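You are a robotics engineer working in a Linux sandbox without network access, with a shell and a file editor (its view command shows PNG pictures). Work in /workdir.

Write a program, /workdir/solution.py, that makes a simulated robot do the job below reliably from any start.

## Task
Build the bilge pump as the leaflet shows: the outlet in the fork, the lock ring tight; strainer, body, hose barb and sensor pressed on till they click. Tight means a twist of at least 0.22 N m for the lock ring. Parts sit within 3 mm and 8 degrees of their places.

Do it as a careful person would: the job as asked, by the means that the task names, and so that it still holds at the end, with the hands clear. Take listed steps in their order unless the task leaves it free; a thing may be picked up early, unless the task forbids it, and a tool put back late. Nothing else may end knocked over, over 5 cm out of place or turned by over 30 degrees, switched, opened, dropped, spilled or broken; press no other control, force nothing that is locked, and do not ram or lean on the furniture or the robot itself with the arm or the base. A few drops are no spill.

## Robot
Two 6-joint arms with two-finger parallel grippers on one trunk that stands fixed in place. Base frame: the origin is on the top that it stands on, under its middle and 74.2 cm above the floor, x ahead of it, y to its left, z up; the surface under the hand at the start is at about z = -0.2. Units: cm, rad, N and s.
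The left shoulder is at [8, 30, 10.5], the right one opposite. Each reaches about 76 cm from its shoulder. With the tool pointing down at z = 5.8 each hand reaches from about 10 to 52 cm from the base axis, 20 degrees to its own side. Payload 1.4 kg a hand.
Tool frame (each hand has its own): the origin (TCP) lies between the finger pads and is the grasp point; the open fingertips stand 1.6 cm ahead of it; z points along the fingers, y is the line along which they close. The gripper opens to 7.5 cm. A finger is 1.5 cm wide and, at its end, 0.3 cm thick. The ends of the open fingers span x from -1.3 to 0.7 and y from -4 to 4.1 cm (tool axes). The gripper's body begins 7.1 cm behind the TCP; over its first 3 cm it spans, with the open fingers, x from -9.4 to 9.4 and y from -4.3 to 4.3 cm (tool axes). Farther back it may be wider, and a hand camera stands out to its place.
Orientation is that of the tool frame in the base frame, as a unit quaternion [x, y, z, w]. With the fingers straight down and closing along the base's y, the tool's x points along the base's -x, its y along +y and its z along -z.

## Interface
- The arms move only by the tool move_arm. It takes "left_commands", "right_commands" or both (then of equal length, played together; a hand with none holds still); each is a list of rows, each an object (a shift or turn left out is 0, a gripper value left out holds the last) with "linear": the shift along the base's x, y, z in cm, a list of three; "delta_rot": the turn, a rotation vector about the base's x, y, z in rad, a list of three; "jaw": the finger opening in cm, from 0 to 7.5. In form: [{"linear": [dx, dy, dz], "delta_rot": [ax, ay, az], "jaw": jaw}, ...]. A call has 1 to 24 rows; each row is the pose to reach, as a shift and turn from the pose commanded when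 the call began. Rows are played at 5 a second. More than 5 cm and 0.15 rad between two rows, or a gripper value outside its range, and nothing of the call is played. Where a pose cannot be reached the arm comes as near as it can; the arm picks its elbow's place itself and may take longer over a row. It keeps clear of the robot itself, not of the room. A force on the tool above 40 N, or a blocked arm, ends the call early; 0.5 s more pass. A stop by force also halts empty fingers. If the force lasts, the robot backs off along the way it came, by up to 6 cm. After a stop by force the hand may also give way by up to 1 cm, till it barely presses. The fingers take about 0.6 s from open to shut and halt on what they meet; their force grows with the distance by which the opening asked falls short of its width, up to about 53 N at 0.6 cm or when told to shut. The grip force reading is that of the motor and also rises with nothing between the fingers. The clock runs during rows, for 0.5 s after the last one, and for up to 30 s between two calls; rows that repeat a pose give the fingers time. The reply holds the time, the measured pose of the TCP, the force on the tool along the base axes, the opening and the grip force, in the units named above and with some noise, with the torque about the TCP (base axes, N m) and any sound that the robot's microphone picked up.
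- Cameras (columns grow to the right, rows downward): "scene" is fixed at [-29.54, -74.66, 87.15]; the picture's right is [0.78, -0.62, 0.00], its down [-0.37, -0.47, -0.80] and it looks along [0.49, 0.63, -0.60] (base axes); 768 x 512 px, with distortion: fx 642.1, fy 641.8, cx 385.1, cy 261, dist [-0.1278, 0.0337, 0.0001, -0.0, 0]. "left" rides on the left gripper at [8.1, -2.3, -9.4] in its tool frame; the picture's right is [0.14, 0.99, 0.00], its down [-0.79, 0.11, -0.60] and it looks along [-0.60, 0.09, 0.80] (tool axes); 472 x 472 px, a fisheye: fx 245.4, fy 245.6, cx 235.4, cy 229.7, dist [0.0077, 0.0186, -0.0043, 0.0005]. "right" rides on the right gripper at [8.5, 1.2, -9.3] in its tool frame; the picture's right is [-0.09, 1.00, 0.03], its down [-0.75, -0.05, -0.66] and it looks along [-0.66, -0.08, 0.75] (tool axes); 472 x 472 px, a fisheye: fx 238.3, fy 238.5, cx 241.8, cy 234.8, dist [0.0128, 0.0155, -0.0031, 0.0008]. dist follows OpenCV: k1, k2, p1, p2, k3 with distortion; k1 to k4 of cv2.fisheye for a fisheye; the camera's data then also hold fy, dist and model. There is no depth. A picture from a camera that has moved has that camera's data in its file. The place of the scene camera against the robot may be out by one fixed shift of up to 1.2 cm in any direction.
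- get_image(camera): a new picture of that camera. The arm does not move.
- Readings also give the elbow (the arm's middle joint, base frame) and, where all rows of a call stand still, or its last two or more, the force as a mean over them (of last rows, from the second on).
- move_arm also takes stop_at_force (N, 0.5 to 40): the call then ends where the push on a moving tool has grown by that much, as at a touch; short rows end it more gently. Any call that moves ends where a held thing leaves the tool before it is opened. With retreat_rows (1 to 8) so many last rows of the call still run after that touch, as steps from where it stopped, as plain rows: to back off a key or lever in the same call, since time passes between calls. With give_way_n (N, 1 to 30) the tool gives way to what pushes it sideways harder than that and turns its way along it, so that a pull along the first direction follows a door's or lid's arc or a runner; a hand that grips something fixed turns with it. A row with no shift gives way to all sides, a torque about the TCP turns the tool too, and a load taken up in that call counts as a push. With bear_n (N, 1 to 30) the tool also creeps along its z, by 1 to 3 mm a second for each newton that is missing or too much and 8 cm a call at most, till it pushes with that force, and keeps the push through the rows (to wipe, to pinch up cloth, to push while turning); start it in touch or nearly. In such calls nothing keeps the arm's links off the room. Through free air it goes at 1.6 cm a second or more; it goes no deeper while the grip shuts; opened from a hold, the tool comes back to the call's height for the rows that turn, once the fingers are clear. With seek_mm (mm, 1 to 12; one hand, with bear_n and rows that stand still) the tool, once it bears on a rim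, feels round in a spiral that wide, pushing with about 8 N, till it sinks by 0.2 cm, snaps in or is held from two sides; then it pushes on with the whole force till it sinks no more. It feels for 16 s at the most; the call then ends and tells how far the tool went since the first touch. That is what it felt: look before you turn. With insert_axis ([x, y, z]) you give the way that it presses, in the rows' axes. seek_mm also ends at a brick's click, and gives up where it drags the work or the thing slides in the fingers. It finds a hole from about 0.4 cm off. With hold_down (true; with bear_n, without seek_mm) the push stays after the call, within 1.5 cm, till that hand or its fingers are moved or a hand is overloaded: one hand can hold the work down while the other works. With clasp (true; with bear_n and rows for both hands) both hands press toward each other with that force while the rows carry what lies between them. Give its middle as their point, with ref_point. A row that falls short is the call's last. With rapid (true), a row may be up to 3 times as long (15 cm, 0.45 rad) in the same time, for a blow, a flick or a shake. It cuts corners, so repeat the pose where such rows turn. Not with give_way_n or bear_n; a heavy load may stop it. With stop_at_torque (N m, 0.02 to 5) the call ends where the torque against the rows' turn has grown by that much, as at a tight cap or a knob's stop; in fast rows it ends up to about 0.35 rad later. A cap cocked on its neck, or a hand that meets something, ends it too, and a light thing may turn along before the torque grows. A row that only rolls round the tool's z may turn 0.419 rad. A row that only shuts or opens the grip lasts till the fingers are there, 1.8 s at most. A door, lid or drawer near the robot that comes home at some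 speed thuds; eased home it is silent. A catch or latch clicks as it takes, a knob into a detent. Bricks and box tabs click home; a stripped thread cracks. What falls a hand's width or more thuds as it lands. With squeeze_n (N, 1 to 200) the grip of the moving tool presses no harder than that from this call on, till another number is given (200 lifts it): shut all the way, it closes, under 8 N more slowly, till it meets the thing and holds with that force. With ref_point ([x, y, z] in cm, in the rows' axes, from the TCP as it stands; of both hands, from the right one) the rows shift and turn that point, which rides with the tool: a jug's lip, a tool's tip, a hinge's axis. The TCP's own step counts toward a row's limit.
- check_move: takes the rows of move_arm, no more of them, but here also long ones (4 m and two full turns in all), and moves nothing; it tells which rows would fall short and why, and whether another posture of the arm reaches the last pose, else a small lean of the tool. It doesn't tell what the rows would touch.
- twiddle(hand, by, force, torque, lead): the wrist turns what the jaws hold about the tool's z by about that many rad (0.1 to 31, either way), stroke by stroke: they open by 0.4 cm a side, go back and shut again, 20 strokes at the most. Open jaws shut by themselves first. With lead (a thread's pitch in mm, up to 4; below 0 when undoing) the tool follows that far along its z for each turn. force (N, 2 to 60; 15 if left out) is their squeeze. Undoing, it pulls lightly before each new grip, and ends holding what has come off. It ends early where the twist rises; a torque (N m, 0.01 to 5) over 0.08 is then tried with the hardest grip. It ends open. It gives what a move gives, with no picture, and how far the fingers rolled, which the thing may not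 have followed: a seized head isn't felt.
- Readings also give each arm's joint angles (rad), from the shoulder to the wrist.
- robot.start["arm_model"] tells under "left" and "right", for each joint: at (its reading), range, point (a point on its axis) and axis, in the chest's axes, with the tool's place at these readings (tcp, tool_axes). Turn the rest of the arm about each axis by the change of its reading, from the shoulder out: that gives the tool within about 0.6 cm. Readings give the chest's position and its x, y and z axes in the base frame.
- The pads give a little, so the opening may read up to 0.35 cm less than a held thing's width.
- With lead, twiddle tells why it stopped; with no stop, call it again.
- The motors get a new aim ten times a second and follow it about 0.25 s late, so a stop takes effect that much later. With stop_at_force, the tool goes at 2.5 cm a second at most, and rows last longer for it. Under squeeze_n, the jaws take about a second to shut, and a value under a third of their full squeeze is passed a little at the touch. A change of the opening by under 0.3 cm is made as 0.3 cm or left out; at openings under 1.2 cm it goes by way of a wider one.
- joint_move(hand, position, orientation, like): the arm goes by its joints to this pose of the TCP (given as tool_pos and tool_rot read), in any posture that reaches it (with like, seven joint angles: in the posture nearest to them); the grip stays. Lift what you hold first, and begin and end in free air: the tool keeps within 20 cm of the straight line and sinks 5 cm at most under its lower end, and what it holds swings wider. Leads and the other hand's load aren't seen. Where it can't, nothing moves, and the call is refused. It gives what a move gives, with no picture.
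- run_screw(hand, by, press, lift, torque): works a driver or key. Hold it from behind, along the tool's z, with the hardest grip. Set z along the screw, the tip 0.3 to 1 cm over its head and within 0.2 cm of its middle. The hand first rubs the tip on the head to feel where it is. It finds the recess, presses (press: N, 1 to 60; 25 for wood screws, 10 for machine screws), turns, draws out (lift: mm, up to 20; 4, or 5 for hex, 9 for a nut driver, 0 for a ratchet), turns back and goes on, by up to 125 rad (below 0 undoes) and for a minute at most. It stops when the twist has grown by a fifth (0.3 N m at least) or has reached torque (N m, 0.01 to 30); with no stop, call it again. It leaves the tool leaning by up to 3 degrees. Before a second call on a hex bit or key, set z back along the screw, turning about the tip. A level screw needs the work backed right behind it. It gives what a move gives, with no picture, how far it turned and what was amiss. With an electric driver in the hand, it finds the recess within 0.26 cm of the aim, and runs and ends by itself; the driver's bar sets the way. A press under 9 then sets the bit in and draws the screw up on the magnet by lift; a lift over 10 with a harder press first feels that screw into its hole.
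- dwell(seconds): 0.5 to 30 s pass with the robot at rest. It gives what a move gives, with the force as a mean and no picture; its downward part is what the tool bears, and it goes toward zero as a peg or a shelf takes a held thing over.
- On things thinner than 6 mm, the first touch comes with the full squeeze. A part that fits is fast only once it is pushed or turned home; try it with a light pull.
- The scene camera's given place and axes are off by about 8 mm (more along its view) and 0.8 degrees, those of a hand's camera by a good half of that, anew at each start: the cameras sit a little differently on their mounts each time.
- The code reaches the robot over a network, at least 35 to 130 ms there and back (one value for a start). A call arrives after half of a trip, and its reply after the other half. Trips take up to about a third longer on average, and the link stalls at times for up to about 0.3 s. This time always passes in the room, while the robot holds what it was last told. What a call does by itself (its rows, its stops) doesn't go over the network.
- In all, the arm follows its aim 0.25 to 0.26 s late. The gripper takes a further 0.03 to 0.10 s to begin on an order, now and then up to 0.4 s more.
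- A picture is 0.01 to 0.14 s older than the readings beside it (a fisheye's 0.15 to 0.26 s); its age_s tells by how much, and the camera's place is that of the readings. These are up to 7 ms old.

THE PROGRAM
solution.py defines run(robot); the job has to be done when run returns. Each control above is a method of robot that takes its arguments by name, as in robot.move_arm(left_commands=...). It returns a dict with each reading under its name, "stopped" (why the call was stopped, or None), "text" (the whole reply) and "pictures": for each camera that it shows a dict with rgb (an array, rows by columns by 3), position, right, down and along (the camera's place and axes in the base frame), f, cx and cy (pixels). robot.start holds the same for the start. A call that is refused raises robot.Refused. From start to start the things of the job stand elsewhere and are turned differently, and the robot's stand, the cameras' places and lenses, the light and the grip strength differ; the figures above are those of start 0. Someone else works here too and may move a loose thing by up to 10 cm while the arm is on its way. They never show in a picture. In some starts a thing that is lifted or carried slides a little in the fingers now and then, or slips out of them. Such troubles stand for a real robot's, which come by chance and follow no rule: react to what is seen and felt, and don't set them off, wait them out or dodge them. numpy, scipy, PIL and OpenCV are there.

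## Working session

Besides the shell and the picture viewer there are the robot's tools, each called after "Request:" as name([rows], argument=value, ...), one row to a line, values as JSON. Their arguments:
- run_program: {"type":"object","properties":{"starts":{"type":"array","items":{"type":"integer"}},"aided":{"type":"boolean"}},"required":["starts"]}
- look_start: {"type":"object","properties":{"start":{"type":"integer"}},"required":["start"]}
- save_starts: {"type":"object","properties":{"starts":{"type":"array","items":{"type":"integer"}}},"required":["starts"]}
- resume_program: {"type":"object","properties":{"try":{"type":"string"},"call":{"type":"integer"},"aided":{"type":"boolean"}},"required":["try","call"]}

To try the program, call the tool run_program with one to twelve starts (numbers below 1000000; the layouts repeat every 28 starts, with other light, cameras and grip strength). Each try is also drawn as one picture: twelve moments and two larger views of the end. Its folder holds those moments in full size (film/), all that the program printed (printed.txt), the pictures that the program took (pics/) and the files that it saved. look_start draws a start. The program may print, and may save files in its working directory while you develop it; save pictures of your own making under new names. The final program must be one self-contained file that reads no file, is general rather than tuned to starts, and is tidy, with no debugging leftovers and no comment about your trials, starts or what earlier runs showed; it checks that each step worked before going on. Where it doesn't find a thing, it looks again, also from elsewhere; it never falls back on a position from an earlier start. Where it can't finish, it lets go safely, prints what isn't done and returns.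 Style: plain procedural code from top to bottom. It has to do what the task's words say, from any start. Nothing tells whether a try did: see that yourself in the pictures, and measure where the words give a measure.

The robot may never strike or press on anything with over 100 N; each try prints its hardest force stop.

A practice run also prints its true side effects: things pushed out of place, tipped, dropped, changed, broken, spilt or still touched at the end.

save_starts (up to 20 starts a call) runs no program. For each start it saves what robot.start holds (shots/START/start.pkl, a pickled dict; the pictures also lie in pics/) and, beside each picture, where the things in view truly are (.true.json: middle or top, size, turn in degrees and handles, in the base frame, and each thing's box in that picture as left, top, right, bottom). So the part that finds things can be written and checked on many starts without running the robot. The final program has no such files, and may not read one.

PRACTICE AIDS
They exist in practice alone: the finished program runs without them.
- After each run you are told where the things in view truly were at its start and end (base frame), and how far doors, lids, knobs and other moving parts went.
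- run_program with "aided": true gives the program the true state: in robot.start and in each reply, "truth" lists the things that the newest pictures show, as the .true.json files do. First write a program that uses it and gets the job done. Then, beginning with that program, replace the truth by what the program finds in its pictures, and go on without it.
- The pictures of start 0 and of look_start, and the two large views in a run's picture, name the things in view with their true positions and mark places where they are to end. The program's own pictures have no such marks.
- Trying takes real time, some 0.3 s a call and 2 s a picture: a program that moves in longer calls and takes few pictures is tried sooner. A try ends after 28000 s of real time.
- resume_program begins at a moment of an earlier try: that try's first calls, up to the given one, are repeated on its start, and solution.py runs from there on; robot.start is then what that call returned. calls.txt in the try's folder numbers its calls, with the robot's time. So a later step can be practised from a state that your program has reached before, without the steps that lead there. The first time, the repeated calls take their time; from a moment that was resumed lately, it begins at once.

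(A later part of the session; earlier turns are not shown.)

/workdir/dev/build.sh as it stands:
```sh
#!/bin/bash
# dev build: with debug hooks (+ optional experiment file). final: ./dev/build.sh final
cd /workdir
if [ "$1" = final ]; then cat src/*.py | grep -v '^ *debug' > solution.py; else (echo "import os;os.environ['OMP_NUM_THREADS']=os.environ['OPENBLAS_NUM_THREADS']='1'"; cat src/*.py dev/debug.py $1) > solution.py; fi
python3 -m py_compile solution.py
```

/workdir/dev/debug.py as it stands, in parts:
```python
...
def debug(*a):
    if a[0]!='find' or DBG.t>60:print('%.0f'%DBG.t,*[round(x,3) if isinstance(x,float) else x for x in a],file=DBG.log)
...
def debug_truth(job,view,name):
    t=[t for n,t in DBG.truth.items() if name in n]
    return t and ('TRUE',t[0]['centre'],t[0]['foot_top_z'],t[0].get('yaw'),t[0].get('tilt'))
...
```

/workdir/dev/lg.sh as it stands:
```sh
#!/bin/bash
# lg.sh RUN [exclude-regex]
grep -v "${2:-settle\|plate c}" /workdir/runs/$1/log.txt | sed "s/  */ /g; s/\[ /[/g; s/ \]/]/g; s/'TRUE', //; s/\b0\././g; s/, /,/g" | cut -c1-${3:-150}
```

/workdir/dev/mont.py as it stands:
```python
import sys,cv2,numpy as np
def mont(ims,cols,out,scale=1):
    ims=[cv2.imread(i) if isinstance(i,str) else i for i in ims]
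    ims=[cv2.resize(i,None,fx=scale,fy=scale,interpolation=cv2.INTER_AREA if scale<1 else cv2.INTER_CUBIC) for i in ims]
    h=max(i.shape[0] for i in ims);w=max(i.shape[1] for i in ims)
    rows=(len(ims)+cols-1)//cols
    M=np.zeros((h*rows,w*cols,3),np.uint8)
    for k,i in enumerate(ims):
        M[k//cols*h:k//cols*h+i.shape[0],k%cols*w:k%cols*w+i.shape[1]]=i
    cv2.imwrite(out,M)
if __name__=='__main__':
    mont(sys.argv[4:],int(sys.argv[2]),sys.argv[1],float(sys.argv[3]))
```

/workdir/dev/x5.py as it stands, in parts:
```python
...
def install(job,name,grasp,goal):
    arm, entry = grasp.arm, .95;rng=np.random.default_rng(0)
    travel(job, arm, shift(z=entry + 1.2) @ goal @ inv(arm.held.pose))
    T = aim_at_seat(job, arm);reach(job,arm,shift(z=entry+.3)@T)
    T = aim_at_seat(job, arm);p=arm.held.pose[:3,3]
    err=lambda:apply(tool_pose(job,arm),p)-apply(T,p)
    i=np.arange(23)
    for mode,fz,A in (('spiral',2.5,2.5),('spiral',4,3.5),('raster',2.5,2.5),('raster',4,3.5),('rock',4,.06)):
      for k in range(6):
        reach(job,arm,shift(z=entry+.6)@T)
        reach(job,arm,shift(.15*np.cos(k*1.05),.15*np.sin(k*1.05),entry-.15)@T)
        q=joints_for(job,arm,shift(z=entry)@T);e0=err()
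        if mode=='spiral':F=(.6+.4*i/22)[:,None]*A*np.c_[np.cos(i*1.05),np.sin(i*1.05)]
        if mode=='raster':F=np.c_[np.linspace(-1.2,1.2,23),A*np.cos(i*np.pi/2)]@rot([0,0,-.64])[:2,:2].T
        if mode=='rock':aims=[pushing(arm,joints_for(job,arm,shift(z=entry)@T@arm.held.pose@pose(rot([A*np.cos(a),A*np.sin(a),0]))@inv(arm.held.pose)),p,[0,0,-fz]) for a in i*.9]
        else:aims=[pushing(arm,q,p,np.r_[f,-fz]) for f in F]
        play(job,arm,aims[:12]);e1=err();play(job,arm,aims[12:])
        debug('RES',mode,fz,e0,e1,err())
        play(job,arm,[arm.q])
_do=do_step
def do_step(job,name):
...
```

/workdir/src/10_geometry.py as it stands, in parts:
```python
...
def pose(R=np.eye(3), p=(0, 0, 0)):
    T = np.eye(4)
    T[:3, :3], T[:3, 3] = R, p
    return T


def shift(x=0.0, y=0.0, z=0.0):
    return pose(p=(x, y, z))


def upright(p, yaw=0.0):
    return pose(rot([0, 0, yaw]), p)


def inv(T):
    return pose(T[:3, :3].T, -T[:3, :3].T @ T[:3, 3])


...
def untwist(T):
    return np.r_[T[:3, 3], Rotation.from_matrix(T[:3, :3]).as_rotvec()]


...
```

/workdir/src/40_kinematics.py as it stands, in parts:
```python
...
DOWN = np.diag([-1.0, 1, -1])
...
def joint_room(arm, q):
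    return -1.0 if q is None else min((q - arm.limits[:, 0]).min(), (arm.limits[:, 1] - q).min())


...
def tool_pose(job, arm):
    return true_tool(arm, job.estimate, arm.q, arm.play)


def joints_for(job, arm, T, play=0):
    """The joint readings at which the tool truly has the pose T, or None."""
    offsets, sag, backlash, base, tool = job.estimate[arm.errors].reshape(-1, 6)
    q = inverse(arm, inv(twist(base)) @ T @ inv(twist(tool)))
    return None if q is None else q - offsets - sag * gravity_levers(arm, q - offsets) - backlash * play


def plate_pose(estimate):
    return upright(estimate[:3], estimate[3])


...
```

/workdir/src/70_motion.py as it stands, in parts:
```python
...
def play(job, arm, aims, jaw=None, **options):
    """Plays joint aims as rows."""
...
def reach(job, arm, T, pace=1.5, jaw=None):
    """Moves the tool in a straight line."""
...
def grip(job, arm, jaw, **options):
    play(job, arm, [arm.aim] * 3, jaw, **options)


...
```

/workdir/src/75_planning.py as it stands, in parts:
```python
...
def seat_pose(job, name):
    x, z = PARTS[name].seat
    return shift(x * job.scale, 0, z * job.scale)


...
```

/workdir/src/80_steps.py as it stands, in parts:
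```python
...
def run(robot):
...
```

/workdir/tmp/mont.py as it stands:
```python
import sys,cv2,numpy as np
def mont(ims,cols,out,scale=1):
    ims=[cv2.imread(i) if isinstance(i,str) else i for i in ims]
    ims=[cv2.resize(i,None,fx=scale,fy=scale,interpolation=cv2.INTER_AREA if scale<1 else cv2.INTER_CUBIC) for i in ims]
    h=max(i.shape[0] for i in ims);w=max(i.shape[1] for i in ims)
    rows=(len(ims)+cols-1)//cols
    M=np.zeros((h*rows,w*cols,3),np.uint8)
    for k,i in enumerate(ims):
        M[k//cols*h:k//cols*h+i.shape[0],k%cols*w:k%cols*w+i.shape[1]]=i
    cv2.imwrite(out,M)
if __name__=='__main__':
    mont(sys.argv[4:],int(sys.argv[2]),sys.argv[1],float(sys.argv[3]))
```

```bash
cd /workdir; dev/lg.sh 020_start10 "settle\|plate c\|part \|CHECK"
```

```text
146 ===== body left .327
156 gripped body 4.9 4.976 54.7
157 #3 held body c0.66 e0.61 n291 [.099 .076 .031 .039 -.038 .002] 4.9
161 #4 held body c0.87 e0.74 n291 [-.041 -.025 -.059 -.03 .032 -.009] 4.9
161 offset [-.037 -.234 2.053] ([31.3,9.3,6.1],[2.9,9.3],-86.0,4)
163 #6 held body c0.87 e0.74 n289 [.013 .009 -.013 -.001 -.001 -.] 4.9
163 offset [-.104 .06 1.229] ([31.2,9.6,5.3],[2.2,8.4],-86.0,2)
164 gap [.078 -.054 1.365] [-1.8,1.2,-.1] ([31.3,9.5,5.5],[2.4,8.5],-86.0,2)
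165 gap [-.001 .012 .884] [5.0,-4.9,1.4] ([31.2,9.6,5.0],[2.0,8.0],-86.0,1)
166 gap [-.028 .006 .795] [.7,-.5,5.0] ([31.2,9.6,5.0],[2.0,8.0],-86.0,1)
166 gap [-.028 .006 .795] [.7,-.5,5.0] ([31.2,9.6,5.0],[2.0,8.0],-86.0,1)
166 stir
171 gap [.076 -.019 .438] [-1.7,1.3,-.5] ([31.3,9.5,4.6],[1.6,7.6],-87.0,1)
172 gap [.031 -.062 .048] [3.4,-1.9,2.4] ([31.3,9.5,4.2],[1.2,7.2],-86.0,1)
172 #8 held body c0.87 e0.68 n254 [-.056 -.067 .04 -.011 .007 -.] 4.9
172 offset [-.084 -.029 .151] ([31.3,9.5,4.2],[1.2,7.2],-86.0,1)
174 press 8 [.043 -.137 -.] [1.1,-.8,6.8] ([31.3,9.5,4.2],[1.2,7.2],-86.0,1)
175 press 14 [-.01 -.123 -.127] [1.1,-.6,11.0] ([31.3,9.5,4.2],[1.2,7.1],-86.0,0)
176 >> [('heard','snap')]
176 press 20 [-.001 -.105 -.306] [-.4,.6,15.8] ([31.3,9.5,4.1],[1.2,7.0],-86.0,0)
176 #10 held body c0.86 e0.72 n257 [.051 .038 .031 .017 -.016 .008] 4.9
176 offset [-.026 .152 .064] ([31.3,9.5,4.1],[1.2,7.0],-86.0,0)
181 #12 seated body c0.92 e0.76 n289 [-.071 -.054 .067 .008 .001 .01] ([31.3,9.5,4.1],[1.2,7.0],-86.0,0)
183 ===== seal ring left 6.498
194 gripped seal ring .34 .43 55.0
195 #15 held seal ring c0.87 e0.91 n139 [-.049 .004 .051 .003 -.014 .] .34
197 #16 held seal ring c0.94 e0.91 n139 [-.008 .002 .002 .002 -.002 .] .34
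197 offset [.134 .249 1.423] ([31.3,11.8,8.3],[7.9,8.7],-18.0,2)
199 #18 held seal ring c0.95 e0.95 n138 [.027 -.018 -.027 .001 .001 -.] .34
199 offset [.048 .046 .704] ([31.2,11.6,7.6],[7.2,7.9],-18.0,1)
203 #20 held seal ring c0.95 e0.93 n117 [.002 -.003 .002 -.005 .002 .] .34
203 offset [-.014 .043 .193] ([31.2,11.6,7.1],[6.7,7.4],-19.0,2)
208 #22 seated seal ring c0.94 e0.87 n133 [-.019 .02 -.056 .03 -.005 -.] ([31.1,11.6,6.9],[6.6,7.2],-18.0,0)
210 ===== cartridge left .425
218 gripped cartridge 3.72 3.764 54.8
220 #25 held cartridge c0.87 e0.80 n218 [.01 -.037 .022 -.009 -.003 -.] 3.72
222 #26 held cartridge c0.86 e0.79 n219 [-.011 .012 .007 .001 .002 .] 3.72
222 offset [.153 -.144 2.563] ([31.2,11.5,10.8],[7.6,13.9],-161.0,1)
224 #28 held cartridge c0.86 e0.78 n219 [-.022 .029 .003 .006 .004 .] 3.72
224 offset [-.069 .071 1.887] ([31.1,11.6,10.1],[7.0,13.3],-161.0,1)
232 gap [-.028 .079 1.859] [-1.6,.9,-2.8] ([31.2,11.6,10.1],[7.0,13.3],-161.0,1)
233 gap [.02 .052 1.139] [4.6,-2.4,.2] ([31.2,11.6,9.4],[6.2,12.5],-160.0,1)
234 gap [-.021 -.054 .479] [6.1,-3.0,1.0] ([31.1,11.5,8.7],[5.6,11.8],-161.0,0)
235 gap [-.008 -.05 .071] [5.1,-3.8,2.6] ([31.1,11.5,8.3],[5.2,11.4],-161.0,0)
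235 #30 held cartridge c0.86 e0.77 n210 [.028 -.006 -.005 -.001 -.005 -.] 3.72
235 offset [.012 -.015 .074] ([31.1,11.5,8.3],[5.2,11.4],-161.0,0)
237 press 8 [-.007 -.06 -.046] [.9,-.9,7.1] ([31.1,11.5,8.3],[5.2,11.4],-161.0,0)
238 press 14 [-.028 -.101 -.132] [-.2,.1,12.3] ([31.1,11.5,8.3],[5.2,11.4],-161.0,0)
239 press 20 [-.025 -.105 -.167] [-1.1,.2,17.2] ([31.1,11.5,8.3],[5.2,11.4],-161.0,0)
240 press 26 [-.019 -.114 -.206] [-.4,.6,22.5] ([31.1,11.5,8.3],[5.2,11.4],-161.0,0)
241 press 32 [-.175 -.001 -.406] [.4,.3,26.4] ([31.1,11.5,8.3],[5.2,11.4],-161.0,0)
242 #32 held cartridge c0.86 e0.78 n210 [.001 -.006 -. -.001 -. -.] 3.72
242 offset [-.075 .001 .125] ([31.1,11.5,8.3],[5.2,11.4],-161.0,0)
246 #34 seated cartridge c0.85 e0.77 n205 [.051 -.034 .035 -.003 .002 -.] ([31.1,11.5,8.3],[5.2,11.4],-161.0,0)
248 ===== lock ring left 1.163
258 gripped lock ring 5.7 5.7 55.4
259 #37 held lock ring c0.82 e0.77 n275 [.071 -.021 -.025 -.002 -.012 -.] 5.7
262 #38 held lock ring c0.70 e0.76 n275 [.018 -. -.017 .002 -.001 .] 5.7
262 offset [.104 .229 6.847] ([31.3,11.8,13.8],[12.8,14.8],-147.0,1)
264 #40 held lock ring c0.68 e0.74 n275 [-.03 .004 .029 .002 .003 -.] 5.7
264 offset [-.081 .054 6.207] ([31.1,11.6,13.1],[12.1,14.2],-147.0,1)
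268 gap [-.02 -. 5.933] [2.5,-2.2,.4] ([31.2,11.5,12.8],[11.7,13.9],-147.0,2)
268 gap [-.066 .072 5.302] [3.5,-3.3,.9] ([31.1,11.6,12.2],[11.1,13.3],-147.0,2)
269 gap [-.048 .04 4.903] [2.3,-2.7,1.0] ([31.1,11.6,11.8],[10.8,12.9],-147.0,1)
270 gap [.003 .035 4.454] [4.2,-2.0,.6] ([31.1,11.6,11.4],[10.3,12.4],-147.0,1)
271 gap [-.051 .036 4.] [6.1,-4.2,1.7] ([31.1,11.6,10.9],[9.8,12.0],-147.0,1)
272 gap [-.03 .084 3.448] [4.8,-3.9,2.7] ([31.1,11.6,10.4],[9.3,11.4],-147.0,1)
272 gap [-.067 .035 3.061] [-1.3,.6,-.3] ([31.1,11.6,10.0],[8.9,11.0],-147.0,1)
273 gap [-.04 .101 2.583] [1.9,-.5,.9] ([31.1,11.6,9.5],[8.4,10.5],-147.0,1)
274 gap [-.036 .011 2.25] [.2,-.6,2.3] ([31.1,11.6,9.2],[8.2,10.2],-147.0,1)
275 gap [.045 -.023 1.901] [.1,-.3,2.3] ([31.2,11.5,8.8],[7.8,9.9],-147.0,1)
276 gap [-.024 -.039 1.516] [3.8,-4.3,2.5] ([31.1,11.5,8.4],[7.3,9.4],-147.0,1)
277 gap [.041 .059 1.065] [-3.0,1.9,.3] ([31.2,11.5,8.0],[7.0,9.0],-147.0,1)
277 gap [-.009 -.048 .787] [.5,-.7,1.3] ([31.1,11.5,7.7],[6.7,8.8],-147.0,1)
278 gap [.058 .009 .535] [-1.0,-.4,2.8] ([31.2,11.6,7.5],[6.5,8.5],-147.0,0)
279 gap [.024 .006 .531] [.1,-1.6,5.7] ([31.2,11.6,7.5],[6.5,8.5],-147.0,0)
279 gap [.024 .006 .531] [.1,-1.6,5.7] ([31.2,11.6,7.5],[6.5,8.5],-147.0,0)
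279 stir
284 gap [.085 .075 .558] [-1.4,-1.3,4.0] ([31.2,11.6,7.5],[6.5,8.5],-148.0,0)
285 gap [.065 .072 .539] [2.2,-1.7,5.9] ([31.2,11.6,7.5],[6.5,8.4],-148.0,0)
285 #42 held lock ring c0.75 e0.76 n140 [-.008 .042 .096 .011 -.025 .] 5.7
285 offset [.025 .061 .636] ([31.2,11.6,7.5],[6.5,8.4],-148.0,0)
285 #44 held lock ring c0.76 e0.75 n145 [-.014 .016 .044 .004 -.005 .] 5.7
285 offset [.025 .081 .679] ([31.2,11.6,7.5],[6.5,8.4],-148.0,0)
291 #46 seated lock ring c0.72 e0.79 n105 [-.012 .01 .564 -.017 -.009 .] ([31.1,11.6,7.5],[6.5,8.4],-148.0,0)
292 ===== insert right .793
308 gripped insert .87 1.121 54.6
309 #49 held insert c0.54 e0.44 n54 [.154 .05 -.141 .001 -. -.] .87
312 #50 held insert c0.54 e0.46 n54 [.099 .031 -.094 . .005 -.] .87
312 offset [.091 .088 2.128] ([31.3,6.1,8.6],[7.4,9.7],107.0,1)
313 #52 held insert c0.59 e0.52 n55 [.018 .039 -.069 -.007 .011 .] .87
313 offset [-.018 -.24 .66] ([31.2,5.8,7.2],[6.0,8.3],107.0,0)
321 gap [.077 .073 1.013] [-1.8,-2.9,-.9] ([31.3,6.1,7.6],[6.4,8.7],107.0,0)
322 gap [.102 .03 .473] [4.5,8.9,3.1] ([31.2,6.1,7.0],[5.8,8.2],107.0,1)
323 gap [.061 .063 .445] [5.2,8.1,4.9] ([31.2,6.1,7.0],[5.8,8.2],107.0,2)
323 gap [.061 .063 .445] [5.2,8.1,4.9] ([31.2,6.1,7.0],[5.8,8.2],107.0,2)
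323 stir
328 gap [.158 .935 .392] [-1.8,-1.7,.5] ([31.3,7.1,7.0],[5.8,8.2],106.0,3)
329 gap [.151 .964 .46] [3.3,6.4,1.8] ([31.3,7.0,7.0],[5.7,8.3],107.0,4)
329 #54 held insert c0.56 e0.40 n50 [.12 .032 -.062 .005 -.006 -.001] .87
329 offset [.208 1.152 .448] ([31.3,7.0,7.0],[5.7,8.3],107.0,4)
331 press 8 [.146 .996 .293] [1.5,3.1,10.7] ([31.3,7.0,7.0],[5.7,8.3],107.0,4)
332 press 14 [.088 .956 .211] [1.7,2.7,14.5] ([31.3,7.0,7.0],[5.7,8.3],107.0,4)
333 press 20 [.019 .848 .118] [.9,1.4,19.0] ([31.3,7.0,7.0],[5.7,8.3],107.0,4)
334 press 26 [-.097 .625 -.114] [.6,.7,23.9] ([31.3,7.0,7.0],[5.7,8.3],107.0,4)
335 press 32 [-.202 .465 -.641] [-.6,-.6,27.5] ([31.2,7.0,7.0],[5.7,8.2],107.0,4)
336 #56 held insert c0.57 e0.43 n51 [.049 .022 -.057 -. .005 -.] .87
336 offset [.317 1.102 .343] ([31.2,7.0,7.0],[5.7,8.3],107.0,4)
342 #58 seated insert c0.93 e0.77 n68 [-.894 -.123 .74 -.005 -.012 -.] ([31.3,7.1,7.0],[5.8,8.1],108.0,0)
344 ===== sensor right .384
356 gripped sensor 3.0 3.05 55.1
357 #61 held sensor c0.86 e0.76 n176 [-.02 -.017 -.03 .008 .006 -.007] 3.0
360 #62 held sensor c0.88 e0.77 n176 [-.005 .013 .015 -.001 .001 -.003] 3.0
360 offset [.083 .021 2.338] ([31.8,-.6,4.5],[2.7,6.3],-86.0,1)
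362 #64 held sensor c0.89 e0.77 n176 [-.006 .007 .001 .001 .002 -.001] 3.0
362 offset [-.136 -.179 1.043] ([31.7,-.7,3.1],[1.4,4.9],-87.0,0)
367 gap [.01 .012 1.019] [-2.7,-2.2,-1.3] ([31.9,-.6,3.1],[1.3,4.9],-86.0,1)
368 gap [-.012 -.011 .385] [2.7,2.5,.9] ([31.8,-.6,2.5],[.7,4.2],-86.0,1)
369 gap [.013 -.041 .114] [4.2,4.9,5.8] ([31.8,-.5,2.2],[.5,4.0],-86.0,1)
369 #66 held sensor c0.89 e0.78 n162 [.012 .112 .072 .011 -.001 .002] 3.0
369 offset [-.126 -.032 .206] ([31.8,-.5,2.2],[.5,4.0],-86.0,1)
371 press 8 [-.015 -.088 .006] [-2.0,-1.7,7.1] ([31.8,-.6,2.2],[.5,4.0],-86.0,1)
372 press 14 [.026 -.124 -.072] [.4,.7,13.2] ([31.8,-.5,2.2],[.4,4.0],-86.0,1)
373 >> [('heard','snap')]
373 press 20 [.054 -.114 -.233] [-1.4,.5,17.3] ([31.8,-.5,2.1],[.4,3.9],-86.0,0)
374 #68 held sensor c0.90 e0.78 n160 [-.018 .011 .012 .007 .007 -.] 3.0
374 offset [-.103 -.004 .087] ([31.8,-.5,2.1],[.4,3.9],-86.0,0)
379 #70 seated sensor c0.87 e0.81 n189 [-.001 -.074 .088 -.019 -.009 .007] ([31.8,-.5,2.1],[.4,3.9],-86.0,0)
```

```bash
cd /workdir
cat > dev/crop.py <<'E'
import cv2,numpy as np,sys
sys.path.insert(0,'/workdir/dev')
from mont import mont
ims=[]
for a in sys.argv[1:]:
    if '_' in a:run=a;continue
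    full=a.endswith('f');im=cv2.imread(f'/workdir/runs/{run}/f{int(a.strip("f")):03d}.jpg')
    im=cv2.resize(im[100:900,72:872] if full else im[380:740,270:630],(450,450),interpolation=cv2.INTER_AREA if full else cv2.INTER_CUBIC)
    cv2.putText(im,run[9:]+' #'+a,(5,20),0,.6,(0,255,255),2);ims.append(im)
mont(ims,min(len(ims),3 if len(ims) in(5,6,9) else 4),'/workdir/tmp/m.png')
E
python3 dev/crop.py 020_start10 47 48 49 52 54 58 22 46
```

```text
(no output)
```

View /workdir/tmp/m.png

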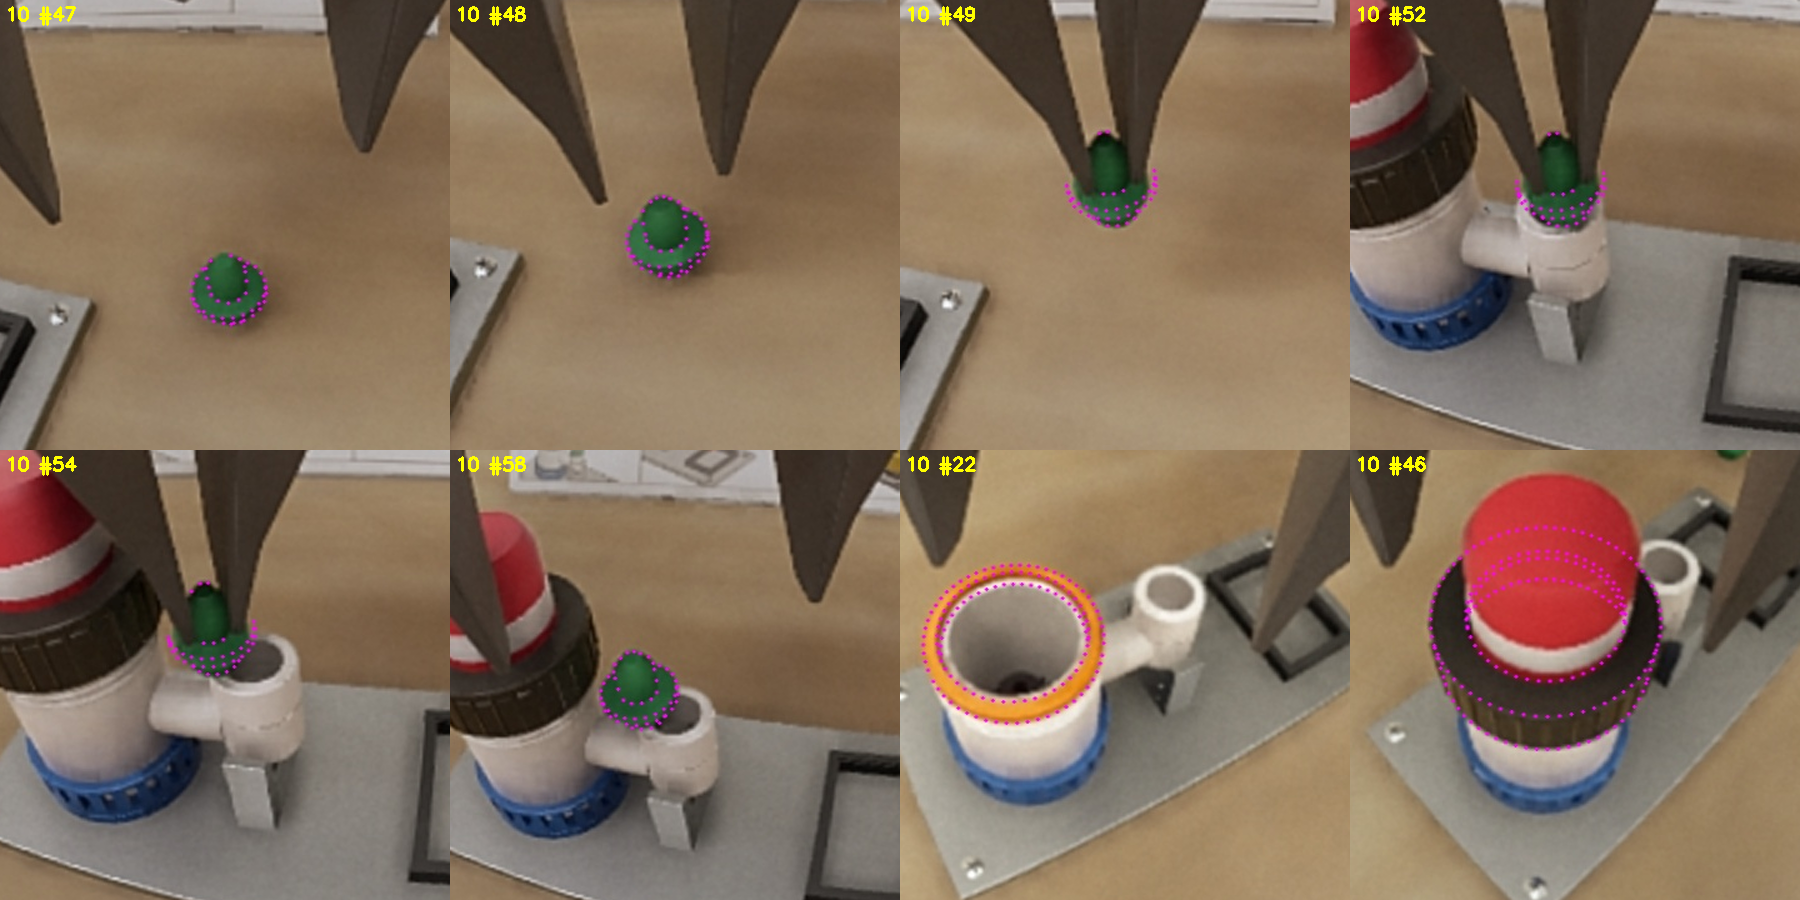

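```bash
cd /workdir && grep CHECK runs/020_start10/log.txt; cat > dev/x6.py <<'E'
def do_step(job,name):
    if name=='insert':
        name='lock ring';arm=job.arms[0];P=plate_pose(job.estimate)@shift(z=.56)@seat_pose(job,name)
        at=lambda yaw,dz:upright(P[:3,3]+[0,0,.45*job.scale+1.5+dz],yaw)@pose(DOWN)@shift(-.05)
        ok=[round(y,1) for y in np.arange(-3.2,3.2,.2) if joint_room(arm,joints_for(job,arm,at(y,0)))>.1];debug('RES',ok)
        y0=-.6+1.0;dz=0
        reach(job,arm,at(y0,3),4,7.5);reach(job,arm,at(y0,0))
        for k in range(9):
            reach(job,arm,at(y0,dz),4)
            grip(job,arm,0,squeeze_n=10 if k<7 else 25 if k<8 else 200)
            debug('RES stroke',k,arm.jaw,job.reply['left_gripper_force'])
            for y in y0-np.arange(1,6)*(.4 if k<7 else .06):
                reach(job,arm,at(y,dz-.15),4)
                e=untwist(inv(at(y,0))@tool_pose(job,arm));dz=-e[2]
                debug('RES',round(y,2),e[[0,1,2,5]],job.reply['left_torque'][2],job.reply['left_wrist_force'][2],debug_truth(job,0,name)[2:4])
            grip(job,arm,7.5,squeeze_n=200)
    job.built[name]=seat_pose(job,name)
    raise SystemExit
_run2=run
def run(robot):
    try:_run2(robot)
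    except SystemExit:pass
E
dev/build.sh dev/x6.py; echo /workdir/runs/020_start10/ck$(grep "CHECK.*insert" runs/020_start10/log.txt | head -1 | cut -d' ' -f3).pkl | tee dev/resume.txt
```

```text
146 CHECKPOINT 113 body cpu 0
183 CHECKPOINT 143 seal ring cpu 3
210 CHECKPOINT 169 cartridge cpu 6
248 CHECKPOINT 208 lock ring cpu 9
292 CHECKPOINT 249 insert cpu 13
343 CHECKPOINT 292 hose barb cpu 16
344 CHECKPOINT 293 sensor cpu 16
/workdir/runs/020_start10/ck249.pkl
```

Request:
resume_program(try="020_start10", call=249, aided=true)

```text
start 10: the program ran to its end; ended at 454 s after 76 calls; force stops 0; side effects: bp ring is still touched; picture: runs/021_start10/film.png
truly, at the start (base frame, cm): impeller middle [13.8, 10.8, 1.1], turned -84.0 degrees; seal ring middle [48.1, 12.5, 0.1], turned -55.0 degrees; motor cartridge middle [16.9, -1.8, 2.9], turned 166.0 degrees; non-return insert middle [37.8, -7.8, 1.0], turned 103.0 degrees; strainer base middle [42.6, -13.5, 1.1], turned 90.0 degrees; pump body middle [37.1, 24.6, 2.7], turned -14.0 degrees; lock ring middle [27.2, 24.4, 0.8], turned -107.0 degrees; hose barb middle [37.0, -23.6, 1.2], turned 157.0 degrees; water level sensor middle [19.7, -15.0, 1.5], turned -60.0 degrees; red plug middle [38.0, -29.5, 0.6], turned -83.0 degrees; red plug middle [33.3, -41.7, 0.6], turned -126.0 degrees; red lead middle [25.5, -34.2, 0.1]; blue plug middle [34.5, -54.5, 0.6], turned -145.0 degrees; leaflet middle [64.3, 8.1, 13.5], turned -87.0 degrees
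truly, at the end (base frame, cm): impeller middle [31.2, 11.6, 2.5], turned -52.0 degrees; motor cartridge middle [31.1, 11.6, 8.3], turned -163.0 degrees; non-return insert middle [37.8, -7.8, 1.0], turned 103.0 degrees; strainer base middle [31.1, 11.6, 1.6], turned 123.0 degrees; pump body middle [31.2, 9.5, 4.1], turned -88.0 degrees; lock ring middle [31.1, 11.6, 7.0], turned -60.0 degrees; hose barb middle [37.0, -23.6, 1.2], turned 157.0 degrees; water level sensor middle [19.7, -15.0, 1.5], turned -60.0 degrees; red lead middle [25.5, -34.2, 0.1]; red plug middle [33.3, -41.7, 0.6], turned -126.0 degrees; red plug middle [38.0, -29.5, 0.6], turned -83.0 degrees; blue plug middle [34.5, -54.5, 0.6], turned -145.0 degrees; leaflet middle [64.3, 8.1, 13.5], turned -87.0 degrees
insert stopped in row 5 (left hand): the held thing left the tool; the commanded pose is now the measured one
insert stopped in row 5 (left hand): the held thing left the tool; the commanded pose is now the measured one
insert stopped in row 5 (left hand): the held thing left the tool; the commanded pose is now the measured one
```

```bash
cd /workdir; dev/lg.sh 021_start10
```

```text
294 CHECKPOINT 250 insert cpu 0
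294 RES [-2.6,-2.4,-2.2,-2.0,-1.8,-1.6,-1.4,-1.2,-1.0,-.8,-.6,-.4,-.2,.0,.2,.4,.6,.8,1.0,1.2,1.4]
302 RES stroke 0 5.66 13.8
303 RES .0 [-.074 .003 .045 -.011] .09 -.4 ([6.5,8.4],-170.0)
305 RES -.4 [-.027 -.047 .073 -.008] .08 .6 ([6.5,8.4],167.0)
306 RES -.8 [-.036 -.018 .07 -.012] .1 -.2 ([6.4,8.4],145.0)
308 RES -1.2 [.003 -.001 .114 -.005] .07 1.9 ([6.4,8.4],122.0)
310 RES -1.6 [.043 .009 .131 -.009] .14 2.6 ([6.4,8.4],99.0)
319 RES stroke 1 5.66 11.1
320 RES .0 [.079 .033 .133 -.015] .07 .8 ([6.4,8.3],77.0)
322 RES -.4 [.097 .004 .169 -.004] .09 .1 ([6.4,8.3],54.0)
323 RES -.8 [.037 .005 .136 -.011] .11 -.2 ([6.4,8.3],31.0)
325 RES -1.2 [.111 -.014 .19 -.003] .09 2.6 ([6.3,8.3],8.0)
327 RES -1.6 [.11 -.004 .213 -.007] .07 1.5 ([6.3,8.3],-15.0)
335 RES stroke 2 5.74 8.8
337 RES .0 [.117 .042 .178 -.012] .11 .7 ([6.3,8.2],-37.0)
338 RES -.4 [.058 -.035 .188 -.008] .1 -.2 ([6.3,8.2],-60.0)
340 RES -.8 [.057 -.015 .153 -.009] .11 -.1 ([6.3,8.2],-83.0)
342 RES -1.2 [.122 -.019 .235 -.009] .09 2.0 ([6.2,8.2],-106.0)
343 RES -1.6 [.119 -.023 .249 -.008] .05 3.4 ([6.2,8.2],-129.0)
352 RES stroke 3 5.74 11.6
354 RES .0 [.007 .012 .177 -.017] .05 1.4 ([6.2,8.2],-151.0)
355 RES -.4 [-.015 -.006 .187 -.008] .1 -.3 ([6.2,8.1],-174.0)
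357 RES -.8 [.016 -.005 .169 -.009] .1 .1 ([6.2,8.1],163.0)
358 RES -1.2 [.044 -.022 .248 -.01] .08 2.5 ([6.1,8.1],140.0)
360 RES -1.6 [.033 -.038 .247 -.004] .09 2.7 ([6.1,8.1],117.0)
369 RES stroke 4 5.74 11.3
371 RES .0 [.001 .115 .23 -.014] .11 .5 ([6.1,8.1],95.0)
372 RES -.4 [.026 .033 .249 -.01] .11 1.1 ([6.1,8.0],72.0)
374 RES -.8 [.003 -.015 .188 -.01] .08 2.0 ([6.1,8.0],50.0)
376 RES -1.2 [.078 -.038 .243 -.009] .12 1.9 ([6.1,8.0],27.0)
377 RES -1.6 [.09 -.05 .281 -.011] .1 2.0 ([6.0,8.0],4.0)
386 RES stroke 5 5.7 14.7
387 RES .0 [. .026 .332 -.015] .09 .6 ([6.0,8.0],-18.0)
389 RES -.4 [.017 .04 .368 -.006] .08 .2 ([6.0,8.0],-41.0)
391 RES -.8 [-.206 .025 .354 -.035] .21 1.1 ([6.0,7.9],-56.0)
393 RES -1.2 [-.98 .05 .377 -.018] .29 3.2 ([6.0,7.9],-58.0)
396 >> [('stopped','stopped in row 5 (left hand): the held thing left the tool; the commanded pose is now the measured one'),('stopped in row 5 (left 
397 CHECKPOINT 300 insert cpu 1
397 RES [-2.6,-2.4,-2.2,-2.0,-1.8,-1.6,-1.4,-1.2,-1.0,-.8,-.6,-.4,-.2,.0,.2,.4,.6,.8,1.0,1.2,1.4]
410 RES stroke 0 4.71 12.0
411 RES .0 [-.977 .458 -1.008 -.012] .05 7.1 ([6.0,7.9],-58.0)
413 RES -.4 [-1.683 .206 -1.238 -.01] .04 -1.2 ([6.0,7.9],-58.0)
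415 RES -.8 [-2.234 .14 -1.301 .] .06 .9 ([6.0,7.9],-58.0)
416 RES -1.2 [-2.257 .8 -1.232 .01] .08 .5 ([6.0,7.9],-58.0)
418 RES -1.6 [-1.958 1.634 -1.289 .021] .05 2.3 ([6.0,7.9],-58.0)
428 RES stroke 1 3.8 11.9
430 RES .0 [-.444 .157 -1.319 -.046] .29 3.5 ([6.0,7.9],-58.0)
432 RES -.4 [-.984 .087 -1.299 -.019] .12 .9 ([6.0,7.9],-58.0)
434 RES -.8 [-1.385 .162 -1.294 -.01] .11 1.9 ([6.0,7.9],-58.0)
436 >> [('stopped','stopped in row 5 (left hand): the held thing left the tool; the commanded pose is now the measured one'),('stopped in row 5 (left 
437 CHECKPOINT 317 insert cpu 1
437 RES [-2.6,-2.4,-2.2,-2.0,-1.8,-1.6,-1.4,-1.2,-1.0,-.8,-.6,-.4,-.2,.0,.2,.4,.6,.8,1.0,1.2,1.4]
446 RES stroke 0 5.66 11.3
448 RES .0 [-.965 .121 .054 -.032] .28 -.1 ([6.0,7.9],-59.0)
450 RES -.4 [-1.629 .041 .057 -.016] .19 -.1 ([6.0,7.9],-60.0)
452 >> [('stopped','stopped in row 5 (left hand): the held thing left the tool; the commanded pose is now the measured one'),('stopped in row 5 (left 
454 CHECKPOINT 325 hose barb cpu 1
```

```bash
cd /workdir && python3 - <<'E'
s=open('dev/x6.py').read()
i=s.index('        for k in range(9)');j=s.index('    job.built')
s=s[:i]+'''        for k in range(6):
            reach(job,arm,at(y0,dz),4)
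            grip(job,arm,0)
            for y in y0-(np.array([2.]) if k<5 else np.arange(.55,1.3,.025)):
                reach(job,arm,at(y,dz-.1),4)
                e=untwist(inv(at(y,0))@tool_pose(job,arm))
                debug('RES',round(y,2),e[[0,1,2,5]],job.reply['left_torque'][2],(arm.aim-arm.q)[5],job.reply['left_wrist_force'],debug_truth(job,0,name)[2:4],debug_truth(job,0,'body')[3])
                if job.reply.get('heard') or job.reply['left_torque'][2]>1.6 or abs(e[0])>1:break
            dz-=.09
            play(job,arm,[arm.q])
            grip(job,arm,7.5)
'''+s[j:]
open('dev/x6.py','w').write(s)
E
dev/build.sh dev/x6.py
```

```text
(no output)
```

Request:
resume_program(try="020_start10", call=249, aided=true)

```text
start 10: the program ran to its end; ended at 393 s after 62 calls; force stops 0; side effects: none; picture: runs/022_start10/film.png
truly, at the start (base frame, cm): impeller middle [13.8, 10.8, 1.1], turned -84.0 degrees; seal ring middle [48.1, 12.5, 0.1], turned -55.0 degrees; motor cartridge middle [16.9, -1.8, 2.9], turned 166.0 degrees; non-return insert middle [37.8, -7.8, 1.0], turned 103.0 degrees; strainer base middle [42.6, -13.5, 1.1], turned 90.0 degrees; pump body middle [37.1, 24.6, 2.7], turned -14.0 degrees; lock ring middle [27.2, 24.4, 0.8], turned -107.0 degrees; hose barb middle [37.0, -23.6, 1.2], turned 157.0 degrees; water level sensor middle [19.7, -15.0, 1.5], turned -60.0 degrees; red plug middle [38.0, -29.5, 0.6], turned -83.0 degrees; red plug middle [33.3, -41.7, 0.6], turned -126.0 degrees; red lead middle [25.5, -34.2, 0.1]; blue plug middle [34.5, -54.5, 0.6], turned -145.0 degrees; leaflet middle [64.3, 8.1, 13.5], turned -87.0 degrees
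truly, at the end (base frame, cm): motor cartridge middle [31.1, 11.5, 8.3], turned -164.0 degrees; non-return insert middle [37.8, -7.8, 1.0], turned 103.0 degrees; strainer base middle [31.1, 11.6, 1.6], turned 123.0 degrees; pump body middle [31.2, 9.5, 4.1], turned -88.0 degrees; lock ring middle [31.1, 11.6, 7.0], turned -60.0 degrees; hose barb middle [37.0, -23.6, 1.2], turned 157.0 degrees; water level sensor middle [19.7, -15.0, 1.5], turned -60.0 degrees; red lead middle [25.5, -34.2, 0.1]; red plug middle [33.3, -41.7, 0.6], turned -126.0 degrees; red plug middle [38.0, -29.5, 0.6], turned -83.0 degrees; blue plug middle [34.5, -54.5, 0.6], turned -145.0 degrees; leaflet middle [64.3, 8.1, 13.5], turned -87.0 degrees
```

```bash
cd /workdir; dev/lg.sh 022_start10
```

```text
294 CHECKPOINT 250 insert cpu 0
294 RES [-2.6,-2.4,-2.2,-2.0,-1.8,-1.6,-1.4,-1.2,-1.0,-.8,-.6,-.4,-.2,.0,.2,.4,.6,.8,1.0,1.2,1.4]
305 RES -1.6 [.003 .001 .044 -.012] .06 -.018 [2.1,-3.0,1.3] ([6.4,8.4],98.0) -86.0
318 RES -1.6 [.169 .035 .187 -.021] .12 -.022 [2.0,-5.1,1.1] ([6.3,8.3],-15.0) -86.0
331 RES -1.6 [.112 .049 .282 -.014] .1 -.017 [3.1,-4.6,2.2] ([6.2,8.2],-129.0) -86.0
344 RES -1.6 [.125 .029 .347 -.02] .12 -.025 [1.4,-4.3,1.6] ([6.1,8.1],118.0) -86.0
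357 RES -1.6 [.021 -.036 .464 -.017] .06 -.024 [-1.3,1.8,1.5] ([6.0,8.0],5.0) -86.0
367 RES -.15 [.034 .104 .508 -.017] .12 -.018 [-7.6,3.0,.2] ([6.0,8.0],-26.0) -86.0
368 RES -.18 [.045 .007 .499 -.009] .06 -.016 [3.9,-2.5,3.2] ([6.0,8.0],-27.0) -86.0
369 RES -.2 [.085 -.009 .526 -.011] .1 -.017 [-.3,.9,.4] ([6.0,8.0],-28.0) -86.0
370 RES -.23 [.089 .021 .538 -.012] .07 -.02 [-2.1,.4,.5] ([6.0,8.0],-30.0) -86.0
371 RES -.25 [.057 -.016 .547 -.013] .04 -.019 [-3.7,2.2,.1] ([6.0,8.0],-31.0) -86.0
372 RES -.28 [.054 .037 .515 -.011] .06 -.016 [-1.3,-.4,.1] ([6.0,8.0],-33.0) -86.0
372 RES -.3 [.079 -.004 .537 -.008] .1 -.016 [-1.9,1.0,-.5] ([6.0,8.0],-34.0) -86.0
373 RES -.33 [.098 -.03 .541 -.009] .06 -.017 [-2.0,1.0,-.2] ([6.0,8.0],-36.0) -86.0
374 RES -.35 [.083 -. .547 -.009] .06 -.016 [-4.3,1.3,.6] ([6.0,8.0],-37.0) -86.0
375 RES -.38 [.091 .002 .548 -.009] .09 -.017 [-3.2,2.2,-.4] ([6.0,8.0],-38.0) -86.0
376 RES -.4 [.043 -.044 .542 -.008] .09 -.016 [-.6,-.4,.1] ([6.0,8.0],-40.0) -86.0
376 RES -.43 [.032 .028 .523 -.012] .07 -.019 [.0,-.6,.6] ([6.0,8.0],-41.0) -86.0
377 RES -.45 [.047 -.037 .524 -.006] .07 -.015 [.6,-.8,1.4] ([6.0,8.0],-43.0) -86.0
378 RES -.48 [.06 -.017 .543 -.008] .1 -.016 [-1.9,.9,.1] ([6.0,8.0],-44.0) -86.0
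379 RES -.5 [.056 -.007 .533 -.009] .05 -.017 [-1.5,.3,.0] ([6.0,8.0],-45.0) -86.0
380 RES -.53 [.071 -.029 .544 -.011] .14 -.02 [-3.3,1.3,.3] ([6.0,8.0],-47.0) -86.0
381 RES -.55 [.079 .035 .554 -.016] .14 -.022 [-5.7,2.8,-.7] ([6.0,8.0],-48.0) -86.0
381 RES -.58 [.07 -.02 .55 -.019] .13 -.027 [-1.7,-.3,.6] ([6.0,8.0],-49.0) -86.0
382 RES -.6 [.081 -.022 .547 -.015] .15 -.023 [-3.4,.7,.4] ([6.0,7.9],-51.0) -86.0
383 RES -.63 [.056 -.028 .535 -.02] .16 -.027 [-.6,-.1,-1.0] ([6.0,8.0],-52.0) -86.0
384 RES -.65 [.063 -.057 .54 -.025] .23 -.033 [-2.3,1.0,-.6] ([6.0,7.9],-53.0) -87.0
385 RES -.68 [.067 -.012 .54 -.029] .18 -.034 [-1.5,-.4,-.7] ([6.0,7.9],-54.0) -87.0
386 RES -.7 [.057 -.042 .541 -.034] .33 -.04 [-2.8,1.0,-.8] ([6.0,7.9],-55.0) -88.0
386 RES -.73 [.07 -.044 .534 -.039] .3 -.045 [-2.3,.2,-.1] ([6.0,7.9],-56.0) -88.0
387 RES -.75 [.079 -.029 .538 -.047] .48 -.051 [-1.8,1.0,.3] ([6.0,7.9],-57.0) -88.0
388 RES -.78 [.076 -.03 .537 -.056] .39 -.059 [.7,-.9,.3] ([6.0,7.9],-57.0) -88.0
389 RES -.8 [.063 -.038 .53 -.06] .49 -.061 [1.6,-2.6,1.2] ([6.0,7.9],-58.0) -88.0
390 RES -.83 [.118 -.053 .547 -.062] .51 -.062 [2.8,-2.2,1.8] ([6.0,7.9],-58.0) -88.0
390 RES -.85 [.131 -.011 .553 -.069] .52 -.068 [-.6,.5,.5] ([6.0,7.9],-59.0) -88.0
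391 RES -.88 [.147 -.04 .524 -.08] .74 -.078 [6.2,-4.1,1.5] ([6.0,7.9],-60.0) -88.0
```

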